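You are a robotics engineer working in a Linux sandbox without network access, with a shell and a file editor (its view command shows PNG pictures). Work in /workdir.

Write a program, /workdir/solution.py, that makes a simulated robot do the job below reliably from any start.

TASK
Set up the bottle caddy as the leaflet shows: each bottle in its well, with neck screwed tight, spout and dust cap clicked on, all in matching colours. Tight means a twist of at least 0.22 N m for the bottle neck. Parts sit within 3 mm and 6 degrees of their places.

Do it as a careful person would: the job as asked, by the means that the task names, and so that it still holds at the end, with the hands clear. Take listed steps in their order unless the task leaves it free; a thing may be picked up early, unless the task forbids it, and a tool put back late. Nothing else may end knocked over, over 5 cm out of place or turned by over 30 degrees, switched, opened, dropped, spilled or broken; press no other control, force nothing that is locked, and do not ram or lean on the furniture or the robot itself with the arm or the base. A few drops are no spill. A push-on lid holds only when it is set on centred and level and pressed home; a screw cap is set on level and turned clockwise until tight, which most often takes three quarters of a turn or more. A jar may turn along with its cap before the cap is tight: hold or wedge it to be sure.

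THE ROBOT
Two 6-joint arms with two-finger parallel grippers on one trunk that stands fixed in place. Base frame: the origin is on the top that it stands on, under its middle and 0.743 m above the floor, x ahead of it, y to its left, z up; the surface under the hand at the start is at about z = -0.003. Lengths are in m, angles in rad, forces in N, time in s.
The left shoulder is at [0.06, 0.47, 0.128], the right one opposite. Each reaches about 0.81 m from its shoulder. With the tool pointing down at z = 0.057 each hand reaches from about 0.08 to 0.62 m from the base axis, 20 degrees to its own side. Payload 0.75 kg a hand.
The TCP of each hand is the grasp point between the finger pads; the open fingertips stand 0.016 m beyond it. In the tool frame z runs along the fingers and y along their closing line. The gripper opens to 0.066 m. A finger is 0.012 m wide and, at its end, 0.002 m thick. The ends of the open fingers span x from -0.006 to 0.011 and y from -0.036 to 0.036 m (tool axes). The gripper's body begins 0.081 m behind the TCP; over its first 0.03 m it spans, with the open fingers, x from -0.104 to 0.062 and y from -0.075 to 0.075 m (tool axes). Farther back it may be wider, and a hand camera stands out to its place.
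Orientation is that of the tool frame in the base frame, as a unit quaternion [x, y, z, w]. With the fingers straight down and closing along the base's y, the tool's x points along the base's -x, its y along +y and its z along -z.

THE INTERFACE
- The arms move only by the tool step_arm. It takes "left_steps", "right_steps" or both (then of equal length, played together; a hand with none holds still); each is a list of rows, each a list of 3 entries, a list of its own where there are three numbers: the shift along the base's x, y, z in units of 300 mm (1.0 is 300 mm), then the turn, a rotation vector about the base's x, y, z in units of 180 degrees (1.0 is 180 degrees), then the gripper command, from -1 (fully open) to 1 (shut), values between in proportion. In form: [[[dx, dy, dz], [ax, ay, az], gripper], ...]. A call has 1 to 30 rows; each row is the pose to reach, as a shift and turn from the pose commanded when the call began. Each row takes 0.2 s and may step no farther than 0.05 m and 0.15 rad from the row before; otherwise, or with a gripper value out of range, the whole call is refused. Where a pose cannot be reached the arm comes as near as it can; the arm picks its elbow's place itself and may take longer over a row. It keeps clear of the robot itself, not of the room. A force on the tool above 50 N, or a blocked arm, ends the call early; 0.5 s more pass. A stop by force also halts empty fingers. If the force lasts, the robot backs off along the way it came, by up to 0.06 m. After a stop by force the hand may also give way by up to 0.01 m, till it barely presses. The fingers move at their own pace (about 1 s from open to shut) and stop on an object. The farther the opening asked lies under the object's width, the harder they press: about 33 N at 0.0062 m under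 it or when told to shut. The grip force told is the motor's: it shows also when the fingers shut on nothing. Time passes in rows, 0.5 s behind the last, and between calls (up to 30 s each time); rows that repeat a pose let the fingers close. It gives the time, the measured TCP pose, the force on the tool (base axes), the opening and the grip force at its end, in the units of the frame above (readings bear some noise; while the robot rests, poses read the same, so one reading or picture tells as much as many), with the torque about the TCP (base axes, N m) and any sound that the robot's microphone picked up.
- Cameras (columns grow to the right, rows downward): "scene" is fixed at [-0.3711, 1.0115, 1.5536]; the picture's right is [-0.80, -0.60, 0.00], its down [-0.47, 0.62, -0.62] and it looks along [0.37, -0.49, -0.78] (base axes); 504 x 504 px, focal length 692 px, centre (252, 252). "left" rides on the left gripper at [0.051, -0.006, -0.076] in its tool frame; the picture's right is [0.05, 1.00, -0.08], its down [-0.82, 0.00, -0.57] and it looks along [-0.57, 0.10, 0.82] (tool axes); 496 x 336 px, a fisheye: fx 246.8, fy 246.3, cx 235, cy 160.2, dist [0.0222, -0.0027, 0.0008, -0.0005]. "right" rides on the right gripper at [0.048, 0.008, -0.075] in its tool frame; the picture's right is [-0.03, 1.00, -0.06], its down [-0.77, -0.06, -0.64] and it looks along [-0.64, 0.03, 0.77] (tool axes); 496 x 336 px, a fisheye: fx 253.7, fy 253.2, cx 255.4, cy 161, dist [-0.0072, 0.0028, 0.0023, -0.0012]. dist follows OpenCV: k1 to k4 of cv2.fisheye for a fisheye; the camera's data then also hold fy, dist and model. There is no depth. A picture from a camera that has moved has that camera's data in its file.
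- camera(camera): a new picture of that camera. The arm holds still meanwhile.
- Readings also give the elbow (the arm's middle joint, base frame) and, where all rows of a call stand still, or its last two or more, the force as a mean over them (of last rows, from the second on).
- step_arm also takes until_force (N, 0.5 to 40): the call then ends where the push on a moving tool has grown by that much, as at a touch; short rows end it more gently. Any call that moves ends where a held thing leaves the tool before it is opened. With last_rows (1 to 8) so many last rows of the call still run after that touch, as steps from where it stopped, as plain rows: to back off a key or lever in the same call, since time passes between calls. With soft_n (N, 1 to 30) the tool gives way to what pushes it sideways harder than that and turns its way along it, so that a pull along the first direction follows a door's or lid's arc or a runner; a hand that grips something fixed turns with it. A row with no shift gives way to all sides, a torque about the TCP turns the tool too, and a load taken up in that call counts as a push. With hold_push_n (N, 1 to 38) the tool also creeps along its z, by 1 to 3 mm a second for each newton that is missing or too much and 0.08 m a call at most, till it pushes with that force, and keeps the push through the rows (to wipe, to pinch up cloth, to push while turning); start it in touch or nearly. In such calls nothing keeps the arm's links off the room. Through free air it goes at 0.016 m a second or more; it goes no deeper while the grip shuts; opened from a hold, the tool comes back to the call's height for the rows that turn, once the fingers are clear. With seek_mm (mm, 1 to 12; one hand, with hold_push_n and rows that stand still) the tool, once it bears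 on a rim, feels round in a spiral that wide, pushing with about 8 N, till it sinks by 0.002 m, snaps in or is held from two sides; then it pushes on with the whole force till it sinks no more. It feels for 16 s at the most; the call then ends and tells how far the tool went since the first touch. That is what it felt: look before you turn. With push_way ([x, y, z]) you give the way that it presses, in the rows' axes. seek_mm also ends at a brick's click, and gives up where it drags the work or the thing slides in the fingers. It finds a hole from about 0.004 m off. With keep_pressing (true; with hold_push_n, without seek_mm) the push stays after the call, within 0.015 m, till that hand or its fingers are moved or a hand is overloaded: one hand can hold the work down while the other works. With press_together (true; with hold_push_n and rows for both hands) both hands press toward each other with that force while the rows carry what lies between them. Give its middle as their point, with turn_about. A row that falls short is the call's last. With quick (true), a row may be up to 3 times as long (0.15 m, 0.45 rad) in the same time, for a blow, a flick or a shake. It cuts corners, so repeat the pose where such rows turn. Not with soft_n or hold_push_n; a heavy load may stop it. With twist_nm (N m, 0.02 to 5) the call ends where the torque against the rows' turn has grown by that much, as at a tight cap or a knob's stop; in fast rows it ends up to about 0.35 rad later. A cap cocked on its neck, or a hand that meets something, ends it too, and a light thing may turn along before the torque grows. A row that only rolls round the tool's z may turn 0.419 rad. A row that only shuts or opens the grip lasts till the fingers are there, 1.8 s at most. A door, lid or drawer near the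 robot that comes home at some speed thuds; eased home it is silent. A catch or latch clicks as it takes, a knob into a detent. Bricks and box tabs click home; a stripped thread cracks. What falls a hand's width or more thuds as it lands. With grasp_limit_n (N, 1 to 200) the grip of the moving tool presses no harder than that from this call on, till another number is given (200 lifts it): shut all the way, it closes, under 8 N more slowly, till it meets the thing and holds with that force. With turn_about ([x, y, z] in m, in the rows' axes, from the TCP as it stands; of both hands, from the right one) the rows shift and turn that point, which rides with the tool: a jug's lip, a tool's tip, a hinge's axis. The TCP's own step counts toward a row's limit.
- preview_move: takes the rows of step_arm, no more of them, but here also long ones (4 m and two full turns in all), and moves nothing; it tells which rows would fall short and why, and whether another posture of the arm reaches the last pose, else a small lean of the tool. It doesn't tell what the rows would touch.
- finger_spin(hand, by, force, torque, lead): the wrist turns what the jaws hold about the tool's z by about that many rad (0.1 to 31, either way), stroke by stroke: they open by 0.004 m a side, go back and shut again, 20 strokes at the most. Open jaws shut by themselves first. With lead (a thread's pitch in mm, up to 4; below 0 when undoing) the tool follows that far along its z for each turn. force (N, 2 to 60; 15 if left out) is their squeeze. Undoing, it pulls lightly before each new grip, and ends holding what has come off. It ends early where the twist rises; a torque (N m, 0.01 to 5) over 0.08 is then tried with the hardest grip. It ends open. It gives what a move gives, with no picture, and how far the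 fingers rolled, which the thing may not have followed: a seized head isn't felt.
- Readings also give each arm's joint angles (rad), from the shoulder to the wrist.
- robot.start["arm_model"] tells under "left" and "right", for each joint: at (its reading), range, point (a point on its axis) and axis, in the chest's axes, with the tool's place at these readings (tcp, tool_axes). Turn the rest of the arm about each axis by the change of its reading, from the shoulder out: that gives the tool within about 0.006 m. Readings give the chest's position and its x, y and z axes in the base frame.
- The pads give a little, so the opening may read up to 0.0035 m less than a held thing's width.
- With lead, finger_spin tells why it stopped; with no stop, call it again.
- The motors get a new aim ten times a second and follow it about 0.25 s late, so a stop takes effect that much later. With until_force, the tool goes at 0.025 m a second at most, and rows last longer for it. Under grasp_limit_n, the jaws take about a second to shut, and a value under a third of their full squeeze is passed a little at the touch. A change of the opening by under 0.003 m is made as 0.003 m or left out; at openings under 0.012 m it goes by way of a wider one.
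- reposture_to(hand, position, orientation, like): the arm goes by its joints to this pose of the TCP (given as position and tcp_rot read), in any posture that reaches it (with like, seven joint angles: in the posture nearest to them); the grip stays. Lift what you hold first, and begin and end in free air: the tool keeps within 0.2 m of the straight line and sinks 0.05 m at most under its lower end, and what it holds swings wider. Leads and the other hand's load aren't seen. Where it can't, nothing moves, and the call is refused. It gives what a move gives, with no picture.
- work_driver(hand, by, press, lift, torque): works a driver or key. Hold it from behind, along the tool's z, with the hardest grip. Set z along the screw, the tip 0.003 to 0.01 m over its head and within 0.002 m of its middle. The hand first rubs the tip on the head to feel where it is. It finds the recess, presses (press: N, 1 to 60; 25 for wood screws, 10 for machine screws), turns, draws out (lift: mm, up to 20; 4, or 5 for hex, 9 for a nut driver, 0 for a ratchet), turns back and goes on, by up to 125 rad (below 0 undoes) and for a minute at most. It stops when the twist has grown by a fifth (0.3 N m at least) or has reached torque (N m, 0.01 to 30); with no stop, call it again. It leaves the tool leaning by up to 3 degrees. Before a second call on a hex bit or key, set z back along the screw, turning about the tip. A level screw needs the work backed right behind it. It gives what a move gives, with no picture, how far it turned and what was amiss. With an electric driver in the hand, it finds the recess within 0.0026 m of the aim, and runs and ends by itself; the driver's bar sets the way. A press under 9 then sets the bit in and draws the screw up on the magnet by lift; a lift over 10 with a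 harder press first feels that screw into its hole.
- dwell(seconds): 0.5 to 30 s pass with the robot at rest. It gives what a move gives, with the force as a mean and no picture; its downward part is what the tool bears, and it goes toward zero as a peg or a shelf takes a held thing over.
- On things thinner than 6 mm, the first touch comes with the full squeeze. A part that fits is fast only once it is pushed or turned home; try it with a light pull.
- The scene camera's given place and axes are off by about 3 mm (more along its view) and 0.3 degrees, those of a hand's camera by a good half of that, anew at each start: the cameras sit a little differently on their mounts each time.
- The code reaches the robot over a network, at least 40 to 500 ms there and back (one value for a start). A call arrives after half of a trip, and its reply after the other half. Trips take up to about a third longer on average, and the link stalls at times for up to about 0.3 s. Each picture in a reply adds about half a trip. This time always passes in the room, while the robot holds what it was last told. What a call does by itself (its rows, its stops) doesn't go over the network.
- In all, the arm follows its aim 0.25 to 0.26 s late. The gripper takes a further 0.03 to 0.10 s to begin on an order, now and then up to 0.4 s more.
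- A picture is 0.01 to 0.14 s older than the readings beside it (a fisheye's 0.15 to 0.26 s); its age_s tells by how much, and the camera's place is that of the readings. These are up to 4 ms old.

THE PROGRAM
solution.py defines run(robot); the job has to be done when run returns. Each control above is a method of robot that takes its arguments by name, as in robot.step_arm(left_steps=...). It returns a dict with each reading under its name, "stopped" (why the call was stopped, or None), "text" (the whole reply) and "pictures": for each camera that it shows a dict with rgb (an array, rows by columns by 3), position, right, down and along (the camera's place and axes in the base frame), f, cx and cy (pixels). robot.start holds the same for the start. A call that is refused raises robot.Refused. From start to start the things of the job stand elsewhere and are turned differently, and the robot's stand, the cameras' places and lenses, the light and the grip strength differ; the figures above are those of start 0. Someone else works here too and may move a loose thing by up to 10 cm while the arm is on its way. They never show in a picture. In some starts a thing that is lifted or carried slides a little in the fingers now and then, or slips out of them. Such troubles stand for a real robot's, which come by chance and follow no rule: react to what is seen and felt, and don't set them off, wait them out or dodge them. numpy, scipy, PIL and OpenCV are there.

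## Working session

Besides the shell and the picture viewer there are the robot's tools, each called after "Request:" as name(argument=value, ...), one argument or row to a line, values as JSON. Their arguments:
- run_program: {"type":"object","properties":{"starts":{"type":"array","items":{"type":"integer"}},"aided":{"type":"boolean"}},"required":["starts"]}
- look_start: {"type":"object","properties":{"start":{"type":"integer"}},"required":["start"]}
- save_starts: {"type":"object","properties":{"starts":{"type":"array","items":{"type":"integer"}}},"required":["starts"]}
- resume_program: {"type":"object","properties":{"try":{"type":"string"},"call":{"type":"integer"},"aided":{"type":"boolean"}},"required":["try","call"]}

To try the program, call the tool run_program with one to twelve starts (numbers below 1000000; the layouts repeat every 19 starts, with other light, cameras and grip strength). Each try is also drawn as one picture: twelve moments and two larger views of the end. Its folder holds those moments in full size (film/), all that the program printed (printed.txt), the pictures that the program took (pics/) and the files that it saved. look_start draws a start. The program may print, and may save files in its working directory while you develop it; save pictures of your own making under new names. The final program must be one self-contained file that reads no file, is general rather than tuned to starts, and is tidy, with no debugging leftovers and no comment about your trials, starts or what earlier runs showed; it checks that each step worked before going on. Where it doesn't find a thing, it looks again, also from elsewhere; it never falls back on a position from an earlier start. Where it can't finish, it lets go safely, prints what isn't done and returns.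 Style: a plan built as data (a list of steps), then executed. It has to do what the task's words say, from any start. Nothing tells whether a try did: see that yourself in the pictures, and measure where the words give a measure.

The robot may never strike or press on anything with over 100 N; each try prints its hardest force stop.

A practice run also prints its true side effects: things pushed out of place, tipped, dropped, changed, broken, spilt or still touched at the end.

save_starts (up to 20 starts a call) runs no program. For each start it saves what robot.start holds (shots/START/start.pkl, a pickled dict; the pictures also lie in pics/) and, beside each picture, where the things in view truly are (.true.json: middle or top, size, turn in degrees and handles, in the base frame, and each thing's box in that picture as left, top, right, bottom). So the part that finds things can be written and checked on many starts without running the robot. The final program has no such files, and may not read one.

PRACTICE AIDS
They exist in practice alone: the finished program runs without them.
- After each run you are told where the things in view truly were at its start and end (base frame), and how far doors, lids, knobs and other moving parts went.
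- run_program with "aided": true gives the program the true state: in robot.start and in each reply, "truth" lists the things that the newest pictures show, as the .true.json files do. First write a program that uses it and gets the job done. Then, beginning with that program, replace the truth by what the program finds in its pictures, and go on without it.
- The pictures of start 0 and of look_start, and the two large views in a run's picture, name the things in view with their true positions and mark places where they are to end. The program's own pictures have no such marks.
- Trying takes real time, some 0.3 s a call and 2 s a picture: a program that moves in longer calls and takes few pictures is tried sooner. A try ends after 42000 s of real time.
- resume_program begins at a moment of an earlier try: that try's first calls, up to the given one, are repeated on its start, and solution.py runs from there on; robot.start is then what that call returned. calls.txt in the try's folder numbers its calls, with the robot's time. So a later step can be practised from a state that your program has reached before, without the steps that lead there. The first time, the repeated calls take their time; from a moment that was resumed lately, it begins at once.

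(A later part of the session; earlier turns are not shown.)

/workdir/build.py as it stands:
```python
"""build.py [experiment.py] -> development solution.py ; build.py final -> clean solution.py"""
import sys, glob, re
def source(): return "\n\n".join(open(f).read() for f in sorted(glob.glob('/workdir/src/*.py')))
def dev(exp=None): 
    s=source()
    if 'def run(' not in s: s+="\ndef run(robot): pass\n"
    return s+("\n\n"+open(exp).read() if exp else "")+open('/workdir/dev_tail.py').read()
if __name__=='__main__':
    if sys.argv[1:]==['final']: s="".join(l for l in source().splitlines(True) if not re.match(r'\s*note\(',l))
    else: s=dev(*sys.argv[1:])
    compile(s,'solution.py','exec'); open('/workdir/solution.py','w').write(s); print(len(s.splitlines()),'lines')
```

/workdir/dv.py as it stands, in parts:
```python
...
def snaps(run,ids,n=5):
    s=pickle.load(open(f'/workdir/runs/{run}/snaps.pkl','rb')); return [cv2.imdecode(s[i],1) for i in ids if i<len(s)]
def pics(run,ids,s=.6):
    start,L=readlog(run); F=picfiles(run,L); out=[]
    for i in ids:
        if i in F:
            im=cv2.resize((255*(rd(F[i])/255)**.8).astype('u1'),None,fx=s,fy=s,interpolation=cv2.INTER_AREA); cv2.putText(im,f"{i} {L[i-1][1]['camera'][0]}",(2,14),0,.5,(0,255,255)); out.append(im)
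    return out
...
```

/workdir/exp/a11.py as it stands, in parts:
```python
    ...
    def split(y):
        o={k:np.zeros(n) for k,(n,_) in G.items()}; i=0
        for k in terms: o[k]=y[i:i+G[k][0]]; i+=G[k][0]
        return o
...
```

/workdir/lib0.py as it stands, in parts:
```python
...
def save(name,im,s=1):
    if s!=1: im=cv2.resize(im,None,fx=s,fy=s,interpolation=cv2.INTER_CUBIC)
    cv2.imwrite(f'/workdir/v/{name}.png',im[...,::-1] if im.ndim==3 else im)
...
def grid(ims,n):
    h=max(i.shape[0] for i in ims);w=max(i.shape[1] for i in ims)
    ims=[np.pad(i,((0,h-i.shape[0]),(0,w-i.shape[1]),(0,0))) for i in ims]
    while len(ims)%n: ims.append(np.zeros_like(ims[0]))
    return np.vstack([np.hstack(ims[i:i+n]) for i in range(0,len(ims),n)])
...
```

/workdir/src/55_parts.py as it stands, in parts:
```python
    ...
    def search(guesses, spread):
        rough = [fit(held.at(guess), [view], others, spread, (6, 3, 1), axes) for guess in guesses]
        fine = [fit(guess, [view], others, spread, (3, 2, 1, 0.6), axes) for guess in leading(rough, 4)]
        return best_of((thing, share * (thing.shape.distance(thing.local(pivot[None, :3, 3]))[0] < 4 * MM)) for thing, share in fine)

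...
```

```bash
cd /workdir && cat > pre.sh <<'E'
# pre.sh RUN N regex : the N informative lines before each matching setback, and the relocation after it
grep -v "glide\|settle\|slid?\|^\[[0-9]*\]  *[a-z]* [a-z]* 0\(.015\)\? \[" runs/$1/notes.txt | grep -B$2 "SETBACK.*$3" | sed 's/  */ /g; s/\[ /[/g; s/ \]/]/g' | cut -c1-170
E
sh pre.sh 035_start101 5 ""; sh pre.sh 035_start47 5 ""; sh pre.sh 035_start102 5 "bottle"
```

```text
[531] hold red neck 0.71 [0.6 0.1 -0.6] [0.4 -1.6 -0.1] #105
[534] pushed? 0.4284 0.4471
[534] caddy 0.43 [-1. -2.6 -0.] -7.253
[536] hold red neck 0.61 [-0. 0.1 0.] [-0. -0.1 -0.] #106
[536] refit red bottle 1 0.13 [1.5 3.1 0.5] [-0. -0. -0.1] #107
[536] SETBACK insert red neck the red bottle is not where it should be 
--
[569] took yellow neck 45.4 45.23 13.0 0.4111 [0.2 -0.9 0.2]
[571] hold yellow neck 0.57 [0.3 -0.1 -1.5] [-0.3 -1.7 0.] #116
[574] caddy 0.51 [0.3 -0.7 0.] -7.51
[576] hold yellow neck 0.69 [0.6 0. -1.] [0. -0.5 0.] #117
[576] refit yellow bottle 1 0.12 [2.2 3.7 2.1] [-0. -0. 0.5] #118
[576] SETBACK insert yellow neck the yellow bottle is not where it should be 
--
[611] hold red neck 0.69 [1. 0.1 -1.4] [-0. -2.7 -0.] #127
[613] pushed? 0.3823 0.4094
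[613] caddy 0.38 [1.2 0.1 0.] -7.534
[615] hold red neck 0.63 [0.2 -0. -0.1] [0. 0.3 -0.] #128
[615] refit red bottle 1 0.13 [-1. 1.2 0.5] [0. 0. 0.3] #129
[615] SETBACK insert red neck the red bottle is not where it should be 
[260] took yellow bottle 48.2 49.06 32.2 0 [-3.4 1.2 -0.3]
[262] hold yellow bottle 0.62 [-1.2 0. -0.3] [-0.1 -0.3 -0.] #51
[265] pushed? 0 0.03568
[267] hold yellow bottle 0.59 [0.5 -0. 0.2] [0. 0.6 0.3] #52
[267] refit walnut caddy 1 0.12 [0.1 -0. 1.] [-0. 0. 0.] #53
[267] SETBACK insert yellow bottle the walnut caddy is not where it should be 
--
[861] took orange spout 23.6 24.27 12.4 0 [-0.5 0.1 -0.3]
[863] hold orange spout 0.69 [-0.3 -0.1 0.] [0.1 0.3 0.1] #184
[866] caddy 0.63 [1.6 0.8 -0.] -8.655
[868] hold orange spout 0.63 [-0.3 0.1 0.1] [-0. 1.4 -0.] #185
[868] refit orange bottle 1 0 [0. 0. 0.] [0. 0. 0.] #186
[868] SETBACK insert orange spout the orange bottle is not where it should be 
[820] refit red bottle 1 0.38 [-1.2 0.2 0.] [-0. 0. -0.8] #167
[825] hold red spout 0.76 [-0.1 0. -0.1] [0. 2. 0.] #168
[825] refit red bottle 1 0.16 [0.3 -0.4 0.] [0. 0. 0.1] #169
[827] hold red spout 0.71 [-0.1 0. 0.1] [0. 0. 0.] #170
[827] refit red bottle 1 0 [0. 0. 0.] [0. 0. 0.] #171
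[827] SETBACK insert red spout the red bottle is not where it should be 
```

```bash
cd /workdir && grep "choice red neck\|choice yellow neck" runs/035_start101/notes.txt | cut -c1-100; grep "choice yellow bottle\|choice orange spout" runs/035_start47/notes.txt| cut -c1-100;  grep "choice red spout" runs/035_start102/notes.txt| cut -c1-100; cat > exp/t1.py <<'E'
from dv import *
ims=[]
for run,ids,sn in(('035_start101',[536,576,615],[107,118,129]),('035_start47',[265,267,868],[53,186]),('035_start102',[820,827],[167,171])):
    ims+=[cv2.resize(i,(378,256)) for i in pics(run,ids,1)]
    ims+=[cv2.copyMakeBorder(i,0,0,61,61,0) for i in snaps(run,sn)]
save('a',grid(ims,4))
E
./py exp/t1.py
```

```text
[513]     choice red neck [5.4, 1.6] right -7
[536]     choice red neck [7.3, 24.9, 36.1] right -6
[558]     choice yellow neck [3.0, 1.3] right -7
[576]     choice yellow neck [7.4, 25.1, 36.1] right -6
[598]     choice red neck [1.1, 1.1] left -7
[615]     choice red neck [7.4, 24.9, 36.1] left -5
[704]     choice yellow neck [2.9, 1.0] right -7
[752]     choice yellow neck [6.9] right 0
[804]     choice red neck [1.5, 1.4] right -7
[847]     choice red neck [7.2] right 0
[248]     choice yellow bottle [7.0, inf] left -22
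[267]     choice yellow bottle [5.4, 24.2, 36.0] left -23
[289]     choice yellow bottle [9.9, 0.3] right 0
[815]     choice orange spout [inf, 12.1, inf, 8.2] right 98
[829]     choice orange spout [inf, 8.1, 25.1, 36.1] right 98
[843]     choice orange spout [35.3, 3.3] right 38
[868]     choice orange spout [6.3, 24.4, 36.0] right 35
[1024]     choice orange spout [1.3, 1.9] left 0
[1077]     choice orange spout [0.3, 2.6] left 0
[769]     choice red spout [inf, 9.1, inf, 8.3] right -82
[785]     choice red spout [13.6, 7.7, 24.6, 36.0] right -83
[802]     choice red spout [24.7, 2.2] right 38
[827]     choice red spout [6.6, 24.3, 36.0] right 34
[1039]     choice red spout [1.3, 1.4] left 7
[1103]     choice red spout [1.4, 1.7] left -7
```

View /workdir/v/a.png

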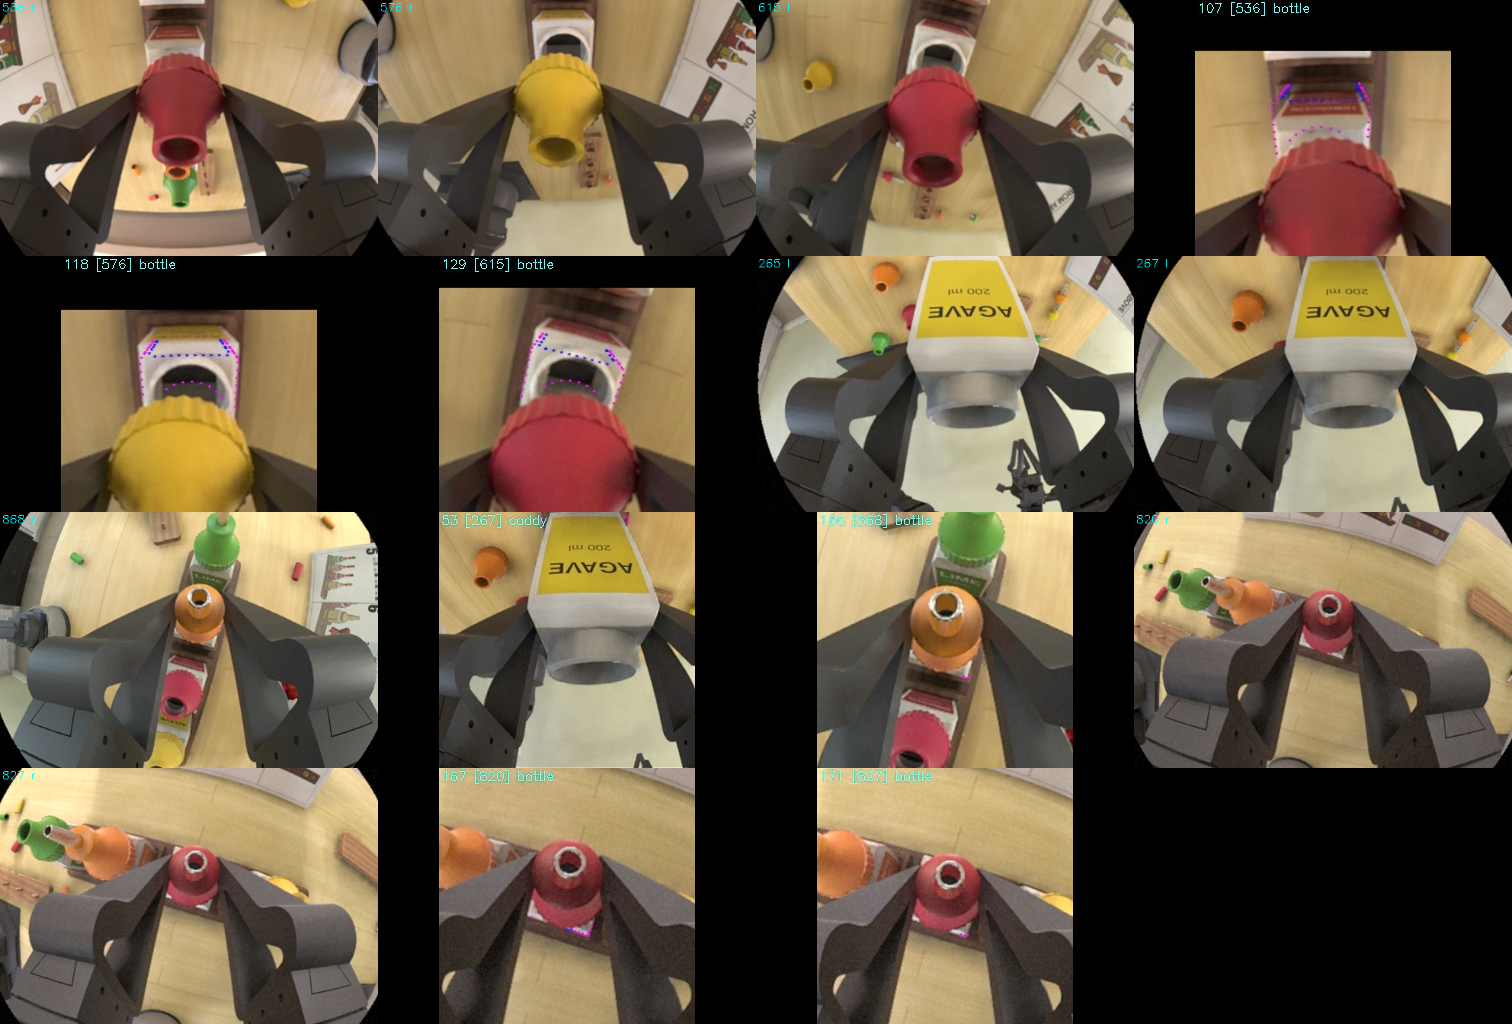

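```bash
cd /workdir && grep "\] *caddy\|pushed\|STEP [it]\|\] *below\|SETBACK" runs/035_start101/notes.txt | sed 's/  */ /g; s/checkpoint.*//' | cut -c1-80 | sed -n 14,75p | paste - - | column -t -s$'\t'; python3 - <<'E'
import glob,re,collections,numpy as np
D=collections.defaultdict(list)
for f in glob.glob('runs/03[1-5]*/notes.txt'):
    kind=None
    for l in open(f):
        if 'STEP' in l: kind=l.split()[4] if l.split()[2]=='insert' else None
        if ' choice ' in l: lean=int(l.split()[-1])
        if kind=='spout' and re.search(r'refit \w+ bottle',l): D[round(lean/5)*5].append(float(l.split()[5]))
for k in sorted(D): print(k,len(D[k]),np.percentile(D[k],[0,20,50]).round(2))
E
```

```text
-50 7 [0.58 0.6  0.63]
0 7 [0.52 0.57 0.61]
5 6 [0.54 0.54 0.6 ]
40 135 [0.   0.38 0.53]
45 107 [0.1  0.55 0.63]
50 59 [0.33 0.57 0.65]
60 73 [0.29 0.67 0.71]
70 37 [0.7  0.72 0.76]bash: column: command not found
```

```bash
cd /workdir && grep "\] *caddy\|pushed\|STEP [it]\|\] *below\|SETBACK" runs/035_start101/notes.txt | sed 's/  */ /g; s/checkpoint.*//' | cut -c1-70 | sed -n 14,72p | paste - - ; grep "\] *seated\|\] *in " runs/035_start101/notes.txt | sed 's/  */ /g' | cut -c1-180 | sed -n 12,22p
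```

```text
[247] pushed? 0.3594 0.3944	[247] caddy 0.36 [ 0.2 0.4 -0. ] -7.224
[247] below 0.5 [-0.5 -0.3 -2.6] #46	[248] STEP insert yellow bottle 
[268] pushed? 0.4026 0.4038	[268] caddy 0.4 [ 0.8 -0.2 -0. ] -7.517
[304] pushed? 0.1879 0.1603	[304] caddy 0.19 [-0.9 0.1 -0. ] -7.579
[304] below 0.2 [-0.8 0.1 -0.7] #60	[305] STEP insert green neck 
[329] caddy 0.52 [-1.8 -4.6 -0. ] -7.101	[357] caddy 0.48 [-0.3 0.3 -0. ] -6.951
[357] below 0.83 [0.6 5.7 0.7] #73	[358] STEP tighten green neck 
[361] pushed? 0.3472 0.3629	[361] caddy 0.35 [ 0.4 -2.5 -0. ] -7.069
[405] pushed? 0.4377 0.5284	[405] caddy 0.44 [-0.5 -0.3 -0. ] -6.851
[405] below 0.71 [1.1 7.7 0.2] #80	[406] STEP insert orange neck 
[426] pushed? 0.2958 0.3616	[426] caddy 0.3 [-1.6 0.9 0. ] -7.338
[456] pushed? 0.2324 0.2345	[456] caddy 0.23 [ 0.2 -0. 0. ] -6.527
[456] below 0.77 [1.7 7.4 2.6] #93	[457] STEP tighten orange neck 
[460] caddy 0.5 [-0.5 -3.2 -0. ] -7.223	[512] pushed? 0.4074 0.481
[512] caddy 0.41 [ 0.2 2.3 -0. ] -6.835	[512] below 0.69 [1. 8.5 0.2] #100
[513] STEP insert red neck 	[534] pushed? 0.4284 0.4471
[534] caddy 0.43 [-1. -2.6 -0. ] -7.253	[536] SETBACK insert red neck the red bottle is not where it should be
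[558] STEP insert yellow neck 	[574] caddy 0.51 [ 0.3 -0.7 0. ] -7.51
[576] SETBACK insert yellow neck the yellow bottle is not where it sho	[598] STEP insert red neck 
[613] pushed? 0.3823 0.4094	[613] caddy 0.38 [1.2 0.1 0. ] -7.534
[615] SETBACK insert red neck the red bottle is not where it should be	[698] caddy [ 0.3233 -0.0145 -0.0042] [-0.0363 -0.0569 -7.2592] 0.9554
[704] STEP insert yellow neck 	[726] caddy 0.46 [-0.2 -0.3 0. ] -6.782
[751] pushed? 0.44 0.4442	[751] caddy 0.44 [-1.5 0. 0. ] -7.019
[751] below 0.73 [ 3.1 -0.3 1. ] #146	[752] STEP tighten yellow neck 
[754] caddy 0.52 [ 1.4 -0.2 0. ] -7.349	[803] pushed? 0.4123 0.4134
[803] caddy 0.41 [-0.1 -1.2 -0. ] -7.173	[803] below 0.69 [0.5 0.2 0.2] #153
[804] STEP insert red neck 	[820] caddy 0.6 [0.1 1.4 0. ] -7.33
[846] caddy 0.59 [0.1 0.1 0. ] -7.362	[846] below 0.72 [ 0.5 -0.9 1.5] #166
[847] STEP tighten red neck 	[849] caddy 0.49 [ 0.2 -0.1 -0. ] -7.234
[918] caddy 0.59 [-0.1 0.3 0. ] -7.01	
[305] seated 0.5 [ 0.8 -0.4 -2. ] 0.7073 #61 ([('bottle', [308, -94, 66], 0)], array([315. , -95.1, 62.4]))
[353] in 2 [-0.2 -0.2 4. ] 1.01 ([('bottle', [334, 129, 66], 1), ('neck', [334, 128, 134], 1)], array([342.8, 127.3, 130.7]))
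[358] seated 0.65 [-0.4 -0.3 2.5] 1.164 #74 ([('bottle', [334, 130, 66], 0), ('neck', [334, 130, 134], 0)], array([342.8, 127.3, 130.7]))
[406] seated 0.69 [-0.2 -0.1 -1.6] 1.02 #81 ([('bottle', [334, 129, 66], 0), ('neck', [334, 129, 128], 0)], array([342.4, 126.4, 125.1]))
[452] in 2 [1. 0.8 3.4] 0.1289 ([('bottle', [326, 55, 66], 1), ('neck', [326, 56, 134], 1)], array([334.3, 54.4, 133.3]))
[457] seated 0.68 [ 0.3 -1. 3.8] 1.313 #94 ([('bottle', [326, 55, 66], 0), ('neck', [326, 55, 134], 0)], array([334.3, 54.4, 133.3]))
[513] seated 0.63 [-0.4 -0.4 -1.7] 0.8834 #101 ([('bottle', [325, 55, 66], 0), ('neck', [325, 55, 128], 0)], array([334. , 51.5, 124.7]))
[747] in 2 [0.6 1. 3.9] 1.845 ([('bottle', [308, -93, 66], 0), ('neck', [308, -93, 134], 0)], array([316.3, -94.5, 132.2]))
[752] seated 0.63 [ 1.5 -0.2 5.4] 1.458 #147 ([('bottle', [308, -93, 66], 0), ('neck', [308, -93, 134], 0)], array([316.3, -94.5, 132.2]))
[804] seated 0.65 [ 1.4 -0.1 1.1] 1.201 #154 ([('bottle', [307, -94, 66], 0), ('neck', [307, -94, 128], 0)], array([315.6, -94.6, 126.9]))
[842] in 2 [ 0.4 -0.7 3.3] 1.451 ([('bottle', [316, -20, 66], 0), ('neck', [316, -20, 134], 0)], array([322.8, -20.9, 133.6]))
```

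```bash
cd /workdir && wc -l src/*.py && cat src/65_grips.py
```

```text
    34 src/00_head.py
    77 src/10_geom.py
   197 src/15_shapes.py
   312 src/20_arm.py
    92 src/30_view.py
    94 src/40_calib.py
   103 src/45_sight.py
   136 src/55_parts.py
   286 src/57_room.py
   119 src/60_hands.py
   163 src/65_grips.py
   168 src/70_handling.py
   144 src/80_job.py
    50 src/90_plan.py
  1975 total
# ---------------------------------------------------------------- choosing grips

# How the fingers meet a part: the height on its axis, where that point lies along the tool's x and z, the part's width
# there and the opening (all mm); the squeeze in N; and how unsuited some leans of the tool are at the part's seat.
# A lean is the angle between tool and part in degrees, above 0 where the camera is on the side of the part's top.
Grip = namedtuple("Grip", "height x z width opening squeeze leans")
ANY_LEAN, STEEP = {-90: 14, -45: 4, 0: 0, 45: 0.5, 60: 2, 90: 11}, {-45: 30, -15: 2, 0: 0, 15: 2, 30: 7, 60: 30}
CARRYING = {"bottle": Grip(70, 3, 6, 47.7, 64, 200, {-90: 25, -45: 12, -30: 1.7, 0: 0, 8: 1, 20: 5.5, 35: 6, 50: 4, 90: 9}),
            "neck": Grip(9, 2, 10, 47.3, 66, 15, {-90: 20, -45: 3, -5: 0, 5: 1, 20: 30, 50: 30, 65: 12, 90: 20}),
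            "spout": Grip(17.5, 3, 8, 23.6, 37, 15, ANY_LEAN),
            "cap": Grip(20, 3, 11.5, 15.3, 29, 2.2, {-90: 16, -45: 6, 0: 2, 15: 1.5, 25: 4, 37: 3, 45: 0, 53: 0, 68: 3, 90: 12}),
            "jigger": Grip(84, 3, 6, 41, 56, 15, {-90: 20, -45: 4, -10: 0, 5: 1, 30: 6, 90: 20})}
FASTENING = {"neck": Grip(11, 1, 10, 47.3, 66, 27, {-30: 30, 0: 0, 30: 30}),
             "spout": Grip(30, 3, 13, 9.8, 20, 10, STEEP),  # round the tube, with the fingertips over the collar
             "cap": Grip(39, 3, 16, 0, 13, 10, STEEP)}  # shut, just over its top
LEANS = np.arange(-135, 136, 7.5)
Choice = namedtuple("Choice", "cost arm place tool opening")  # tool is given in the frame of the part at its place
RELAY_COST, TOO_AWKWARD = 5.0, 40.0


def endwise(hold):
    """Whether the fingers meet the part at its two ends."""
    return abs(hold[1, 2]) > 0.7


def levelled(part):
    """A round part's pose, turned about its axis so that its y axis is level."""
    if part.kind == "bottle" or abs(part.axis[2]) > 0.98:
        return part.pose
    return frame(part.axis, np.cross(Z, part.axis), part.pose[:3, 3])


def awkwardness(arm, tools, opening, things, rise):
    """How near the arm comes to its limits and to things at each tool pose, behind it and above it."""
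    cost = np.full(tools.shape[:-2], np.inf)
    able = (tools[..., 2, 2] < 0.05) & (np.abs(tools[..., 2, 1]) < 0.3)
    able[able] = arm.leeway(arm.joints_for(tools[able])) > 0
    tools = tools[able]
    ways = np.stack([tools, tools @ shift(-Z * rise / 2), tools @ shift(-Z * rise),
                     shift(Z * rise / 2) @ tools, shift(Z * rise) @ tools], 1)
    q = arm.joints_for(arm.within_reach(ways))
    short = length((arm.within_reach(ways) - ways)[..., :3, 3]) @ [1 / MM, 0.1 / MM, 0.03 / MM, 0.1 / MM, 0.03 / MM]
    gaps = np.vstack([clearances(*arm.bulk(some, opening), things).min(1) for some in np.array_split(q, 1 + len(q) // 300)])
    gaps += [5 * MM * (thing.kind in ("table", "stand")) for thing in things]
    cost[able] = (np.exp((0.08 - arm.leeway(q).min(1)).clip(None, 1) / 0.06) + np.exp((5 * MM - gaps) / (3.5 * MM)).sum(-1)
                  + short ** 2 + 6 * np.ptp(q, axis=1).max(-1) ** 2 + (tools[:, 2, 1] / 0.08) ** 2 + 0.1 * q[:, 0, 3] ** 2
                  + 6 * (0.75 - q[:, 0, 2]).clip(0))
    for shunned in arm.shunned:
        cost[able] += 7 * np.exp(-np.square((tools - shunned) * [2, 2, 2, 10]).sum((1, 2)))
    return cost


class Approach:
    """The ways for a hand to meet a part."""

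    def __init__(self, room, arms, part, grip):
        self.room, self.arms, self.part, self.grip = room, arms, part, grip
        self.things = room.obstacles(part)
        self.spins = turn(Z, np.arange(0, 360, 90 if part.kind == "bottle" else 15) * DEG)
        self.holds = shift(np.array([grip.x, 0, grip.z]) * MM) @ turn(Y, np.pi - LEANS * DEG) @ shift(-Z * grip.height * MM * part.size)

    def opening(self, hold):
        return min(FULL_OPENING, self.part.height + 14 * MM) if endwise(hold) else self.grip.opening * MM

    def costs(self, arm, places, holds, rise=0.06):
        """The cost of each place of the part, hold (its pose in the tool frame) and turn about its axis."""
        tools = np.asarray(places)[:, None, None] @ self.spins @ inverse(holds)[:, None]
        return awkwardness(arm, tools, self.opening(holds[0]), self.things, rise)

    def fitting(self, arm, holds, rise=None):
        leans = np.arctan2(holds[:, 0, 2], -holds[:, 2, 2]) / DEG
        unsuited = np.interp(leans, *zip(*self.grip.leans.items()))
        return self.costs(arm, [self.room.seat(self.part)], holds, rise or (SEATS[self.part.kind].depth + 15) * MM) + unsuited[:, None]

    def best(self, arm, places, holds, costs):
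        place, hold, spin = np.unravel_index(costs.argmin(), costs.shape)
        return Choice(costs.min(), arm, places[place], self.spins[spin] @ inverse(holds[hold]), self.opening(holds[hold]))

    def cheapest(self, choices):
        choice = min(choices, key=lambda choice: choice.cost)
        note("    choice", self.part, [round(float(c.cost), 1) for c in choices], choice.arm.side, round(np.arctan2(choice.tool[2, 0], -choice.tool[2, 2]) / DEG))
        if choice.cost > TOO_AWKWARD * (1 + self.room.setbacks[self.part] / 2):
            raise Setback(f"there is no room to handle the {self.part}")
        return choice

    def pressing(self):
        seat = [self.room.seat(self.part)]
        return self.cheapest([self.best(arm, seat, self.holds, self.fitting(arm, self.holds, 0.035)) for arm in self.arms])

    def turning(self):
        """Where a hand is to begin its clockwise strokes, and through what angle they can go."""
        seat, found = [self.room.seat(self.part)], []
        for arm in self.arms:
            costs = self.fitting(arm, self.holds, 0.005)
            roll = arm.joints_for(seat[0] @ self.spins @ inverse(self.holds)[:, None])[..., 5]
            worst = np.maximum(costs, self.fitting(arm, self.holds, 0.05))
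            for steps in range(1, 16):
                worst = np.maximum(worst, np.where(np.roll(roll, steps, -1) > roll, np.roll(costs, steps, -1), np.inf))
                found.append((self.best(arm, seat, self.holds, worst + 50 / steps), steps * 15 * DEG))
        choice, arc = min(found, key=lambda pair: pair[0].cost)
        return self.cheapest([choice]), arc


class Transfer(Approach):
    """The ways to get a part to its seat: in one grip, or setting it down on the table and taking it anew."""

    def __init__(self, room, arms, part):
        super().__init__(room, arms, part, CARRYING[part.kind])

    @cached_property
    def spots(self):
        """The most open spots on the table."""
        spots, grid = [], self.room.on_table(np.mgrid[0.05:0.55:0.02, -0.5:0.5:0.02, 0:1].reshape(3, -1).T)
        free = clearance(grid[:, None] + np.outer([0.01, 0.1], Z), np.zeros(2), self.things[1:], 0.09) - self.part.reach / 2
        for _ in range(14):
            spots.append(grid[(free - 0.06 * np.abs(grid[:, 1])).argmax()])
            free[length(grid - spots[-1]) < 0.08] = -1
        return spots

    def places(self, tilt):
        yaws = range(0, 360, 30) if tilt else range(0, 90, 30 if self.part.kind == "bottle" else 90)
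        return [resting(self.part, tilt, yaw * DEG, spot).pose for spot in self.spots for yaw in yaws]

    @cached_property
    def relays(self):
        """Places where the part can rest, with the cost of going on from each."""
        rests = [tilt for tilt in RESTS[self.part.kind] if tilt < 180]
        present = min(rests, key=lambda tilt: abs(np.cos(tilt * DEG) - self.part.axis[2]))
        places = [place for tilt in sorted({rests[0], present}) for place in self.places(tilt)]
        handling = np.array([self.costs(arm, places, self.holds).min(-1) for arm in self.arms])
        onward = (handling + [self.fitting(arm, self.holds).min(-1) for arm in self.arms]).min((0, 2))
        again = (handling + (handling + onward[:, None]).min(1, keepdims=True)).min((0, 2)) + RELAY_COST
        return places, np.minimum(onward, again) + RELAY_COST

    def relaying(self, arm, holds):
        return self.costs(arm, self.relays[0], holds) + self.relays[1][:, None, None]

    def takings(self, way, holds):
        """Each arm's best hold to take the part in, if it is then to go on in this way."""
        here = [levelled(self.part)]
        return [self.best(arm, here, holds, self.costs(arm, here, holds) + way(arm, holds).min((0, 2))[:, None]) for arm in self.arms]

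    def taking(self):
        choices = self.takings(self.fitting, self.holds)
        if min(choice.cost for choice in choices) > 1.6 * RELAY_COST:
            choices += self.takings(self.relaying, self.holds)
        if min(choice.cost for choice in choices) > 3 * RELAY_COST and self.part.height < FULL_OPENING - 6 * MM:
            ends = shift((np.outer([0, 3.5, 7], X) + Z * self.grip.z) * MM) @ turn(X, [[np.pi / 2], [-np.pi / 2]])
            choices += self.takings(self.relaying, ends.reshape(-1, 4, 4) @ shift(-Z * self.part.height / 2))
        return self.cheapest(choices)

    def setting_down(self, arm, *choices):
        """Where the arm is to set the part down: where it rests well or, failing that, as it hangs in the hand."""
        hold, places = arm.hold[None], self.places(np.arccos(-arm.hold[2, 2].clip(-1, 1)) / DEG)
        choices += (self.best(arm, self.relays[0], hold, self.relaying(arm, hold)),
                    self.best(arm, self.relays[0], hold, self.costs(arm, self.relays[0], hold) + 0.6 * TOO_AWKWARD),
                    self.best(arm, places, hold, self.costs(arm, places, hold) / 10 + 0.9 * TOO_AWKWARD))
        return self.cheapest(choices)

    def leaving(self, arm):
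        """Where the arm is to put the part as it now holds it."""
        choice = self.best(arm, [self.room.seat(self.part)], arm.hold[None], self.fitting(arm, arm.hold[None]))
        return choice if choice.cost < 1.6 * RELAY_COST else self.setting_down(arm, choice)
```

```bash
cd /workdir && cat src/80_job.py
```

```text
# ---------------------------------------------------------------- the job

TIGHT = 0.38  # N m: the 0.22 that the neck needs, the wrist's own friction and a margin
PITCH = 4.0 * MM
ASIDES = np.vstack([np.zeros(3), 1.5 * COMPASS[::8], 2.4 * COMPASS[4::8], 3 * COMPASS[::8]]) * MM  # where a seat is felt for


class Job(Handling):
    """The actions of the plan. Each raises Setback unless it has found that it worked."""

    def clear(self, part):
        """Moves the part to open ground if the bottles would later be in the way of taking it."""
        now, later = Transfer(self.room, self.arms, part), Transfer(self.room, self.arms, part)
        later.things = later.things + [self.room.base(Thing(part.kind, colour, part.pose, part.size))[0] for colour in COLOURS]
        if clearance(part.centre[None], np.zeros(1), later.things[-4:], 0.2) > 0.11:
            return
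        waiting = min(choice.cost for choice in later.takings(later.fitting, now.holds) + later.takings(later.relaying, now.holds))
        choice = min(now.takings(later.relaying, now.holds), key=lambda choice: choice.cost)
        note("    clear", part, waiting, choice.cost)
        if choice.cost < min(waiting - 2, TOO_AWKWARD):
            self.take(part, choice)
            self.put_down(later.setting_down(choice.arm))

    def insert(self, part):
        """Sets the part into its well, its ring or the part below it."""
        if part in self.room.fitted:
            return
        choice = self.fetch(part)
        arm, spin, above = choice.arm, choice.tool @ choice.arm.hold, shift(Z * (SEATS[part.kind].depth + 30) * MM)
        self.come_over(arm, above @ self.room.seat(part) @ choice.tool)
        self.reach(arm, above @ self.room.seat(part) @ choice.tool)
        if not any(self.enter(choice, self.room.seat(part) @ spin, aside) for aside in ASIDES[:SEATS[part.kind].tries]):
            raise Setback(f"the {part} does not go in")
        self.let_go(arm, choice.opening, part)
        self.check_seat(part, [self.look(arm)], SEATS[part.kind].loose * MM)

    def check_seat(self, part, views, loose):
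        """Makes sure that the part sits centred and level on what takes it, no higher than it may."""
        self.room.count_fitted(part, False)
        self.room.follow_caddy(views)
        (base, others), seat = self.room.base(part), self.room.seat(part)
        guesses, around = [part, part.at(shift(Z * loose) @ seat)], [base, *(thing for thing in others if thing is not part)]
        found, score = best_of(fit(guess, views, around, SET_ON, (9, 5, 2, 1)) for guess in guesses)
        guesses = [base, base.at(shift((found.centre - base.centre) * [1, 1, 0]) @ base.pose)]
        below, match = best_of(fit(guess, views, [found, *around[1:]], IN_CADDY, (6, 3, 1)) for guess in guesses[:1 + (part.kind in BASES)])
        seat = below.pose @ inverse(base.pose) @ seat
        miss = found.centre - part.at(seat).centre
        note("    below", round(match, 2), ((below.centre - base.centre) / MM).round(1), snap(below, views[0], [found]))
        note("    seated", round(score, 2), (miss / MM).round(1), np.arccos(found.axis[2].clip(-1, 1)) / DEG, snap(found, views[0], [base]), truly(self, part))
        if score < max(FOUND, self.room.demand(part, PLAIN)) or match < FOUND / 2:
            raise Setback(f"the {part} is not seen on its seat")
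        if length(miss[:2]) > 4.5 * MM or abs(miss[2] - loose / 2) > loose / 2 + 4.5 * MM or found.axis[2] < np.cos(9 * DEG):
            raise Setback(f"the {part} does not sit right")
        part.pose = pose(seat[:3, :3], found.centre - Z * part.height / 2)
        self.room.count_fitted(part, True)

    def tighten(self, part):
        """Turns the neck clockwise, stroke by stroke, till it resists with the torque asked for."""
        choice, arc = Approach(self.room, self.arms, part, FASTENING["neck"]).turning()
        arm, rise = choice.arm, PITCH * part.size / (2 * np.pi)

        def swing(angle, rise, **options):
            tool, angles = arm.tool(arm.meant), np.linspace(0, angle, 2 + int(abs(angle) / 0.1))[1:]
            screw = shift(np.outer(angles * rise, Z)) @ turn(Z, angles)
            arm.glide(arm.joints_for(tool @ inverse(choice.tool) @ screw @ choice.tool), free=False, **options)

        def turned():
            return (0.3 - gap(arm.pose, part.pose @ choice.tool)[1][2]) % (2 * np.pi) - 0.3

        self.close_in(part, choice)
        for _ in range(2 + int(15 / arc)):
            arm.grip(0.0, grasp_limit_n=FASTENING["neck"].squeeze)
            with suppress(Setback):
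                swing(-arc, rise, twist_nm=0.2)
            note("      stroke", turned(), arc, arm.twist, arm.width / MM, ((arm.pose @ inverse(choice.tool) - part.pose)[:3, 3] / MM).round(1))
            while arm.twist < TIGHT and turned() < arc - 0.1 and arm.width > 42 * MM * part.size:
                swing(-0.03 if arm.twist > 0.2 else -0.05, rise)
                note("      inch", turned(), arm.twist, arm.width / MM)
            tight = arm.twist >= TIGHT and arm.width > 42 * MM * part.size
            part.pose = shift(-Z * turned() * rise) @ part.pose
            arm.start_anew()
            if tight:
                self.let_go(arm, FULL_OPENING, part)
                return self.check_seat(part, [self.look(arm)], 0)
            arm.grip(FULL_OPENING)
            swing(turned(), 0)
            part.pose = self.refit(part, [self.look(arm)], self.room.others(part), STANDING)
            arm.settle(part.pose @ choice.tool)
        raise Setback(f"the {part} does not get tight")

    def click(self, part):
        """Presses the part down till it is heard to snap home."""
        choice = Approach(self.room, self.arms, part, FASTENING[part.kind]).pressing()
        self.close_in(part, choice)
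        choice.arm.grip(0.0, grasp_limit_n=FASTENING[part.kind].squeeze)
        choice.arm.push_till_snap()
        self.let_go(choice.arm, CARRYING[part.kind].opening * MM)
        note("    clicked", truly(self, part))
        if not self.link.snapped:
            raise Setback(f"the {part} did not click")

    def perform(self, action, part):
        self.link.workpiece = part
        if self.link.snapped:
            return self.free_hands()
        if part in self.room.lost:
            self.survey()
        if part in self.room.lost:
            raise Setback(f"the {part} is nowhere to be seen")
        getattr(self, action)(part)

    def free_hands(self):
        """Sets down what a hand holds, and opens it."""
        for arm in self.arms:
            if arm.load in self.link.clicked:
                arm.load = None
            for _ in range(3):
                if arm.holds_on:
                    with suppress(Setback):
                        self.put_down(Transfer(self.room, self.arms, arm.load).setting_down(arm))
            if not arm.holds_on and arm.opening == 0:
                with suppress(Setback):
                    self.let_go(arm, min(FULL_OPENING, arm.width + 0.014))

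    def recover(self, part, thorough):
        """After a setback: frees the hands, and sees where the part is and whether it is on its seat."""
        self.busy.shunned = self.busy.shunned[-3:] + [self.busy.pose]
        self.room.setbacks[part] += 1
        self.free_hands()
        if self.link.snapped:
            part.pose = self.room.seat(part)
            return self.room.count_fitted(part, True)
        if self.carrier:
            raise Setback(f"the {self.carrier.load} could not be set down")
        self.room.count_fitted(part, False)
        if thorough:
            self.survey()
        views = self.locate(part)
        if part not in self.room.lost and length(gap(part.pose, self.room.seat(part))[0]) < 0.025:
            self.check_seat(part, views, SEATS[part.kind].loose * MM)

    def withdraw(self):
        self.free_hands()
        self.travel(self.busy, stance(self.busy, *HOME))
```

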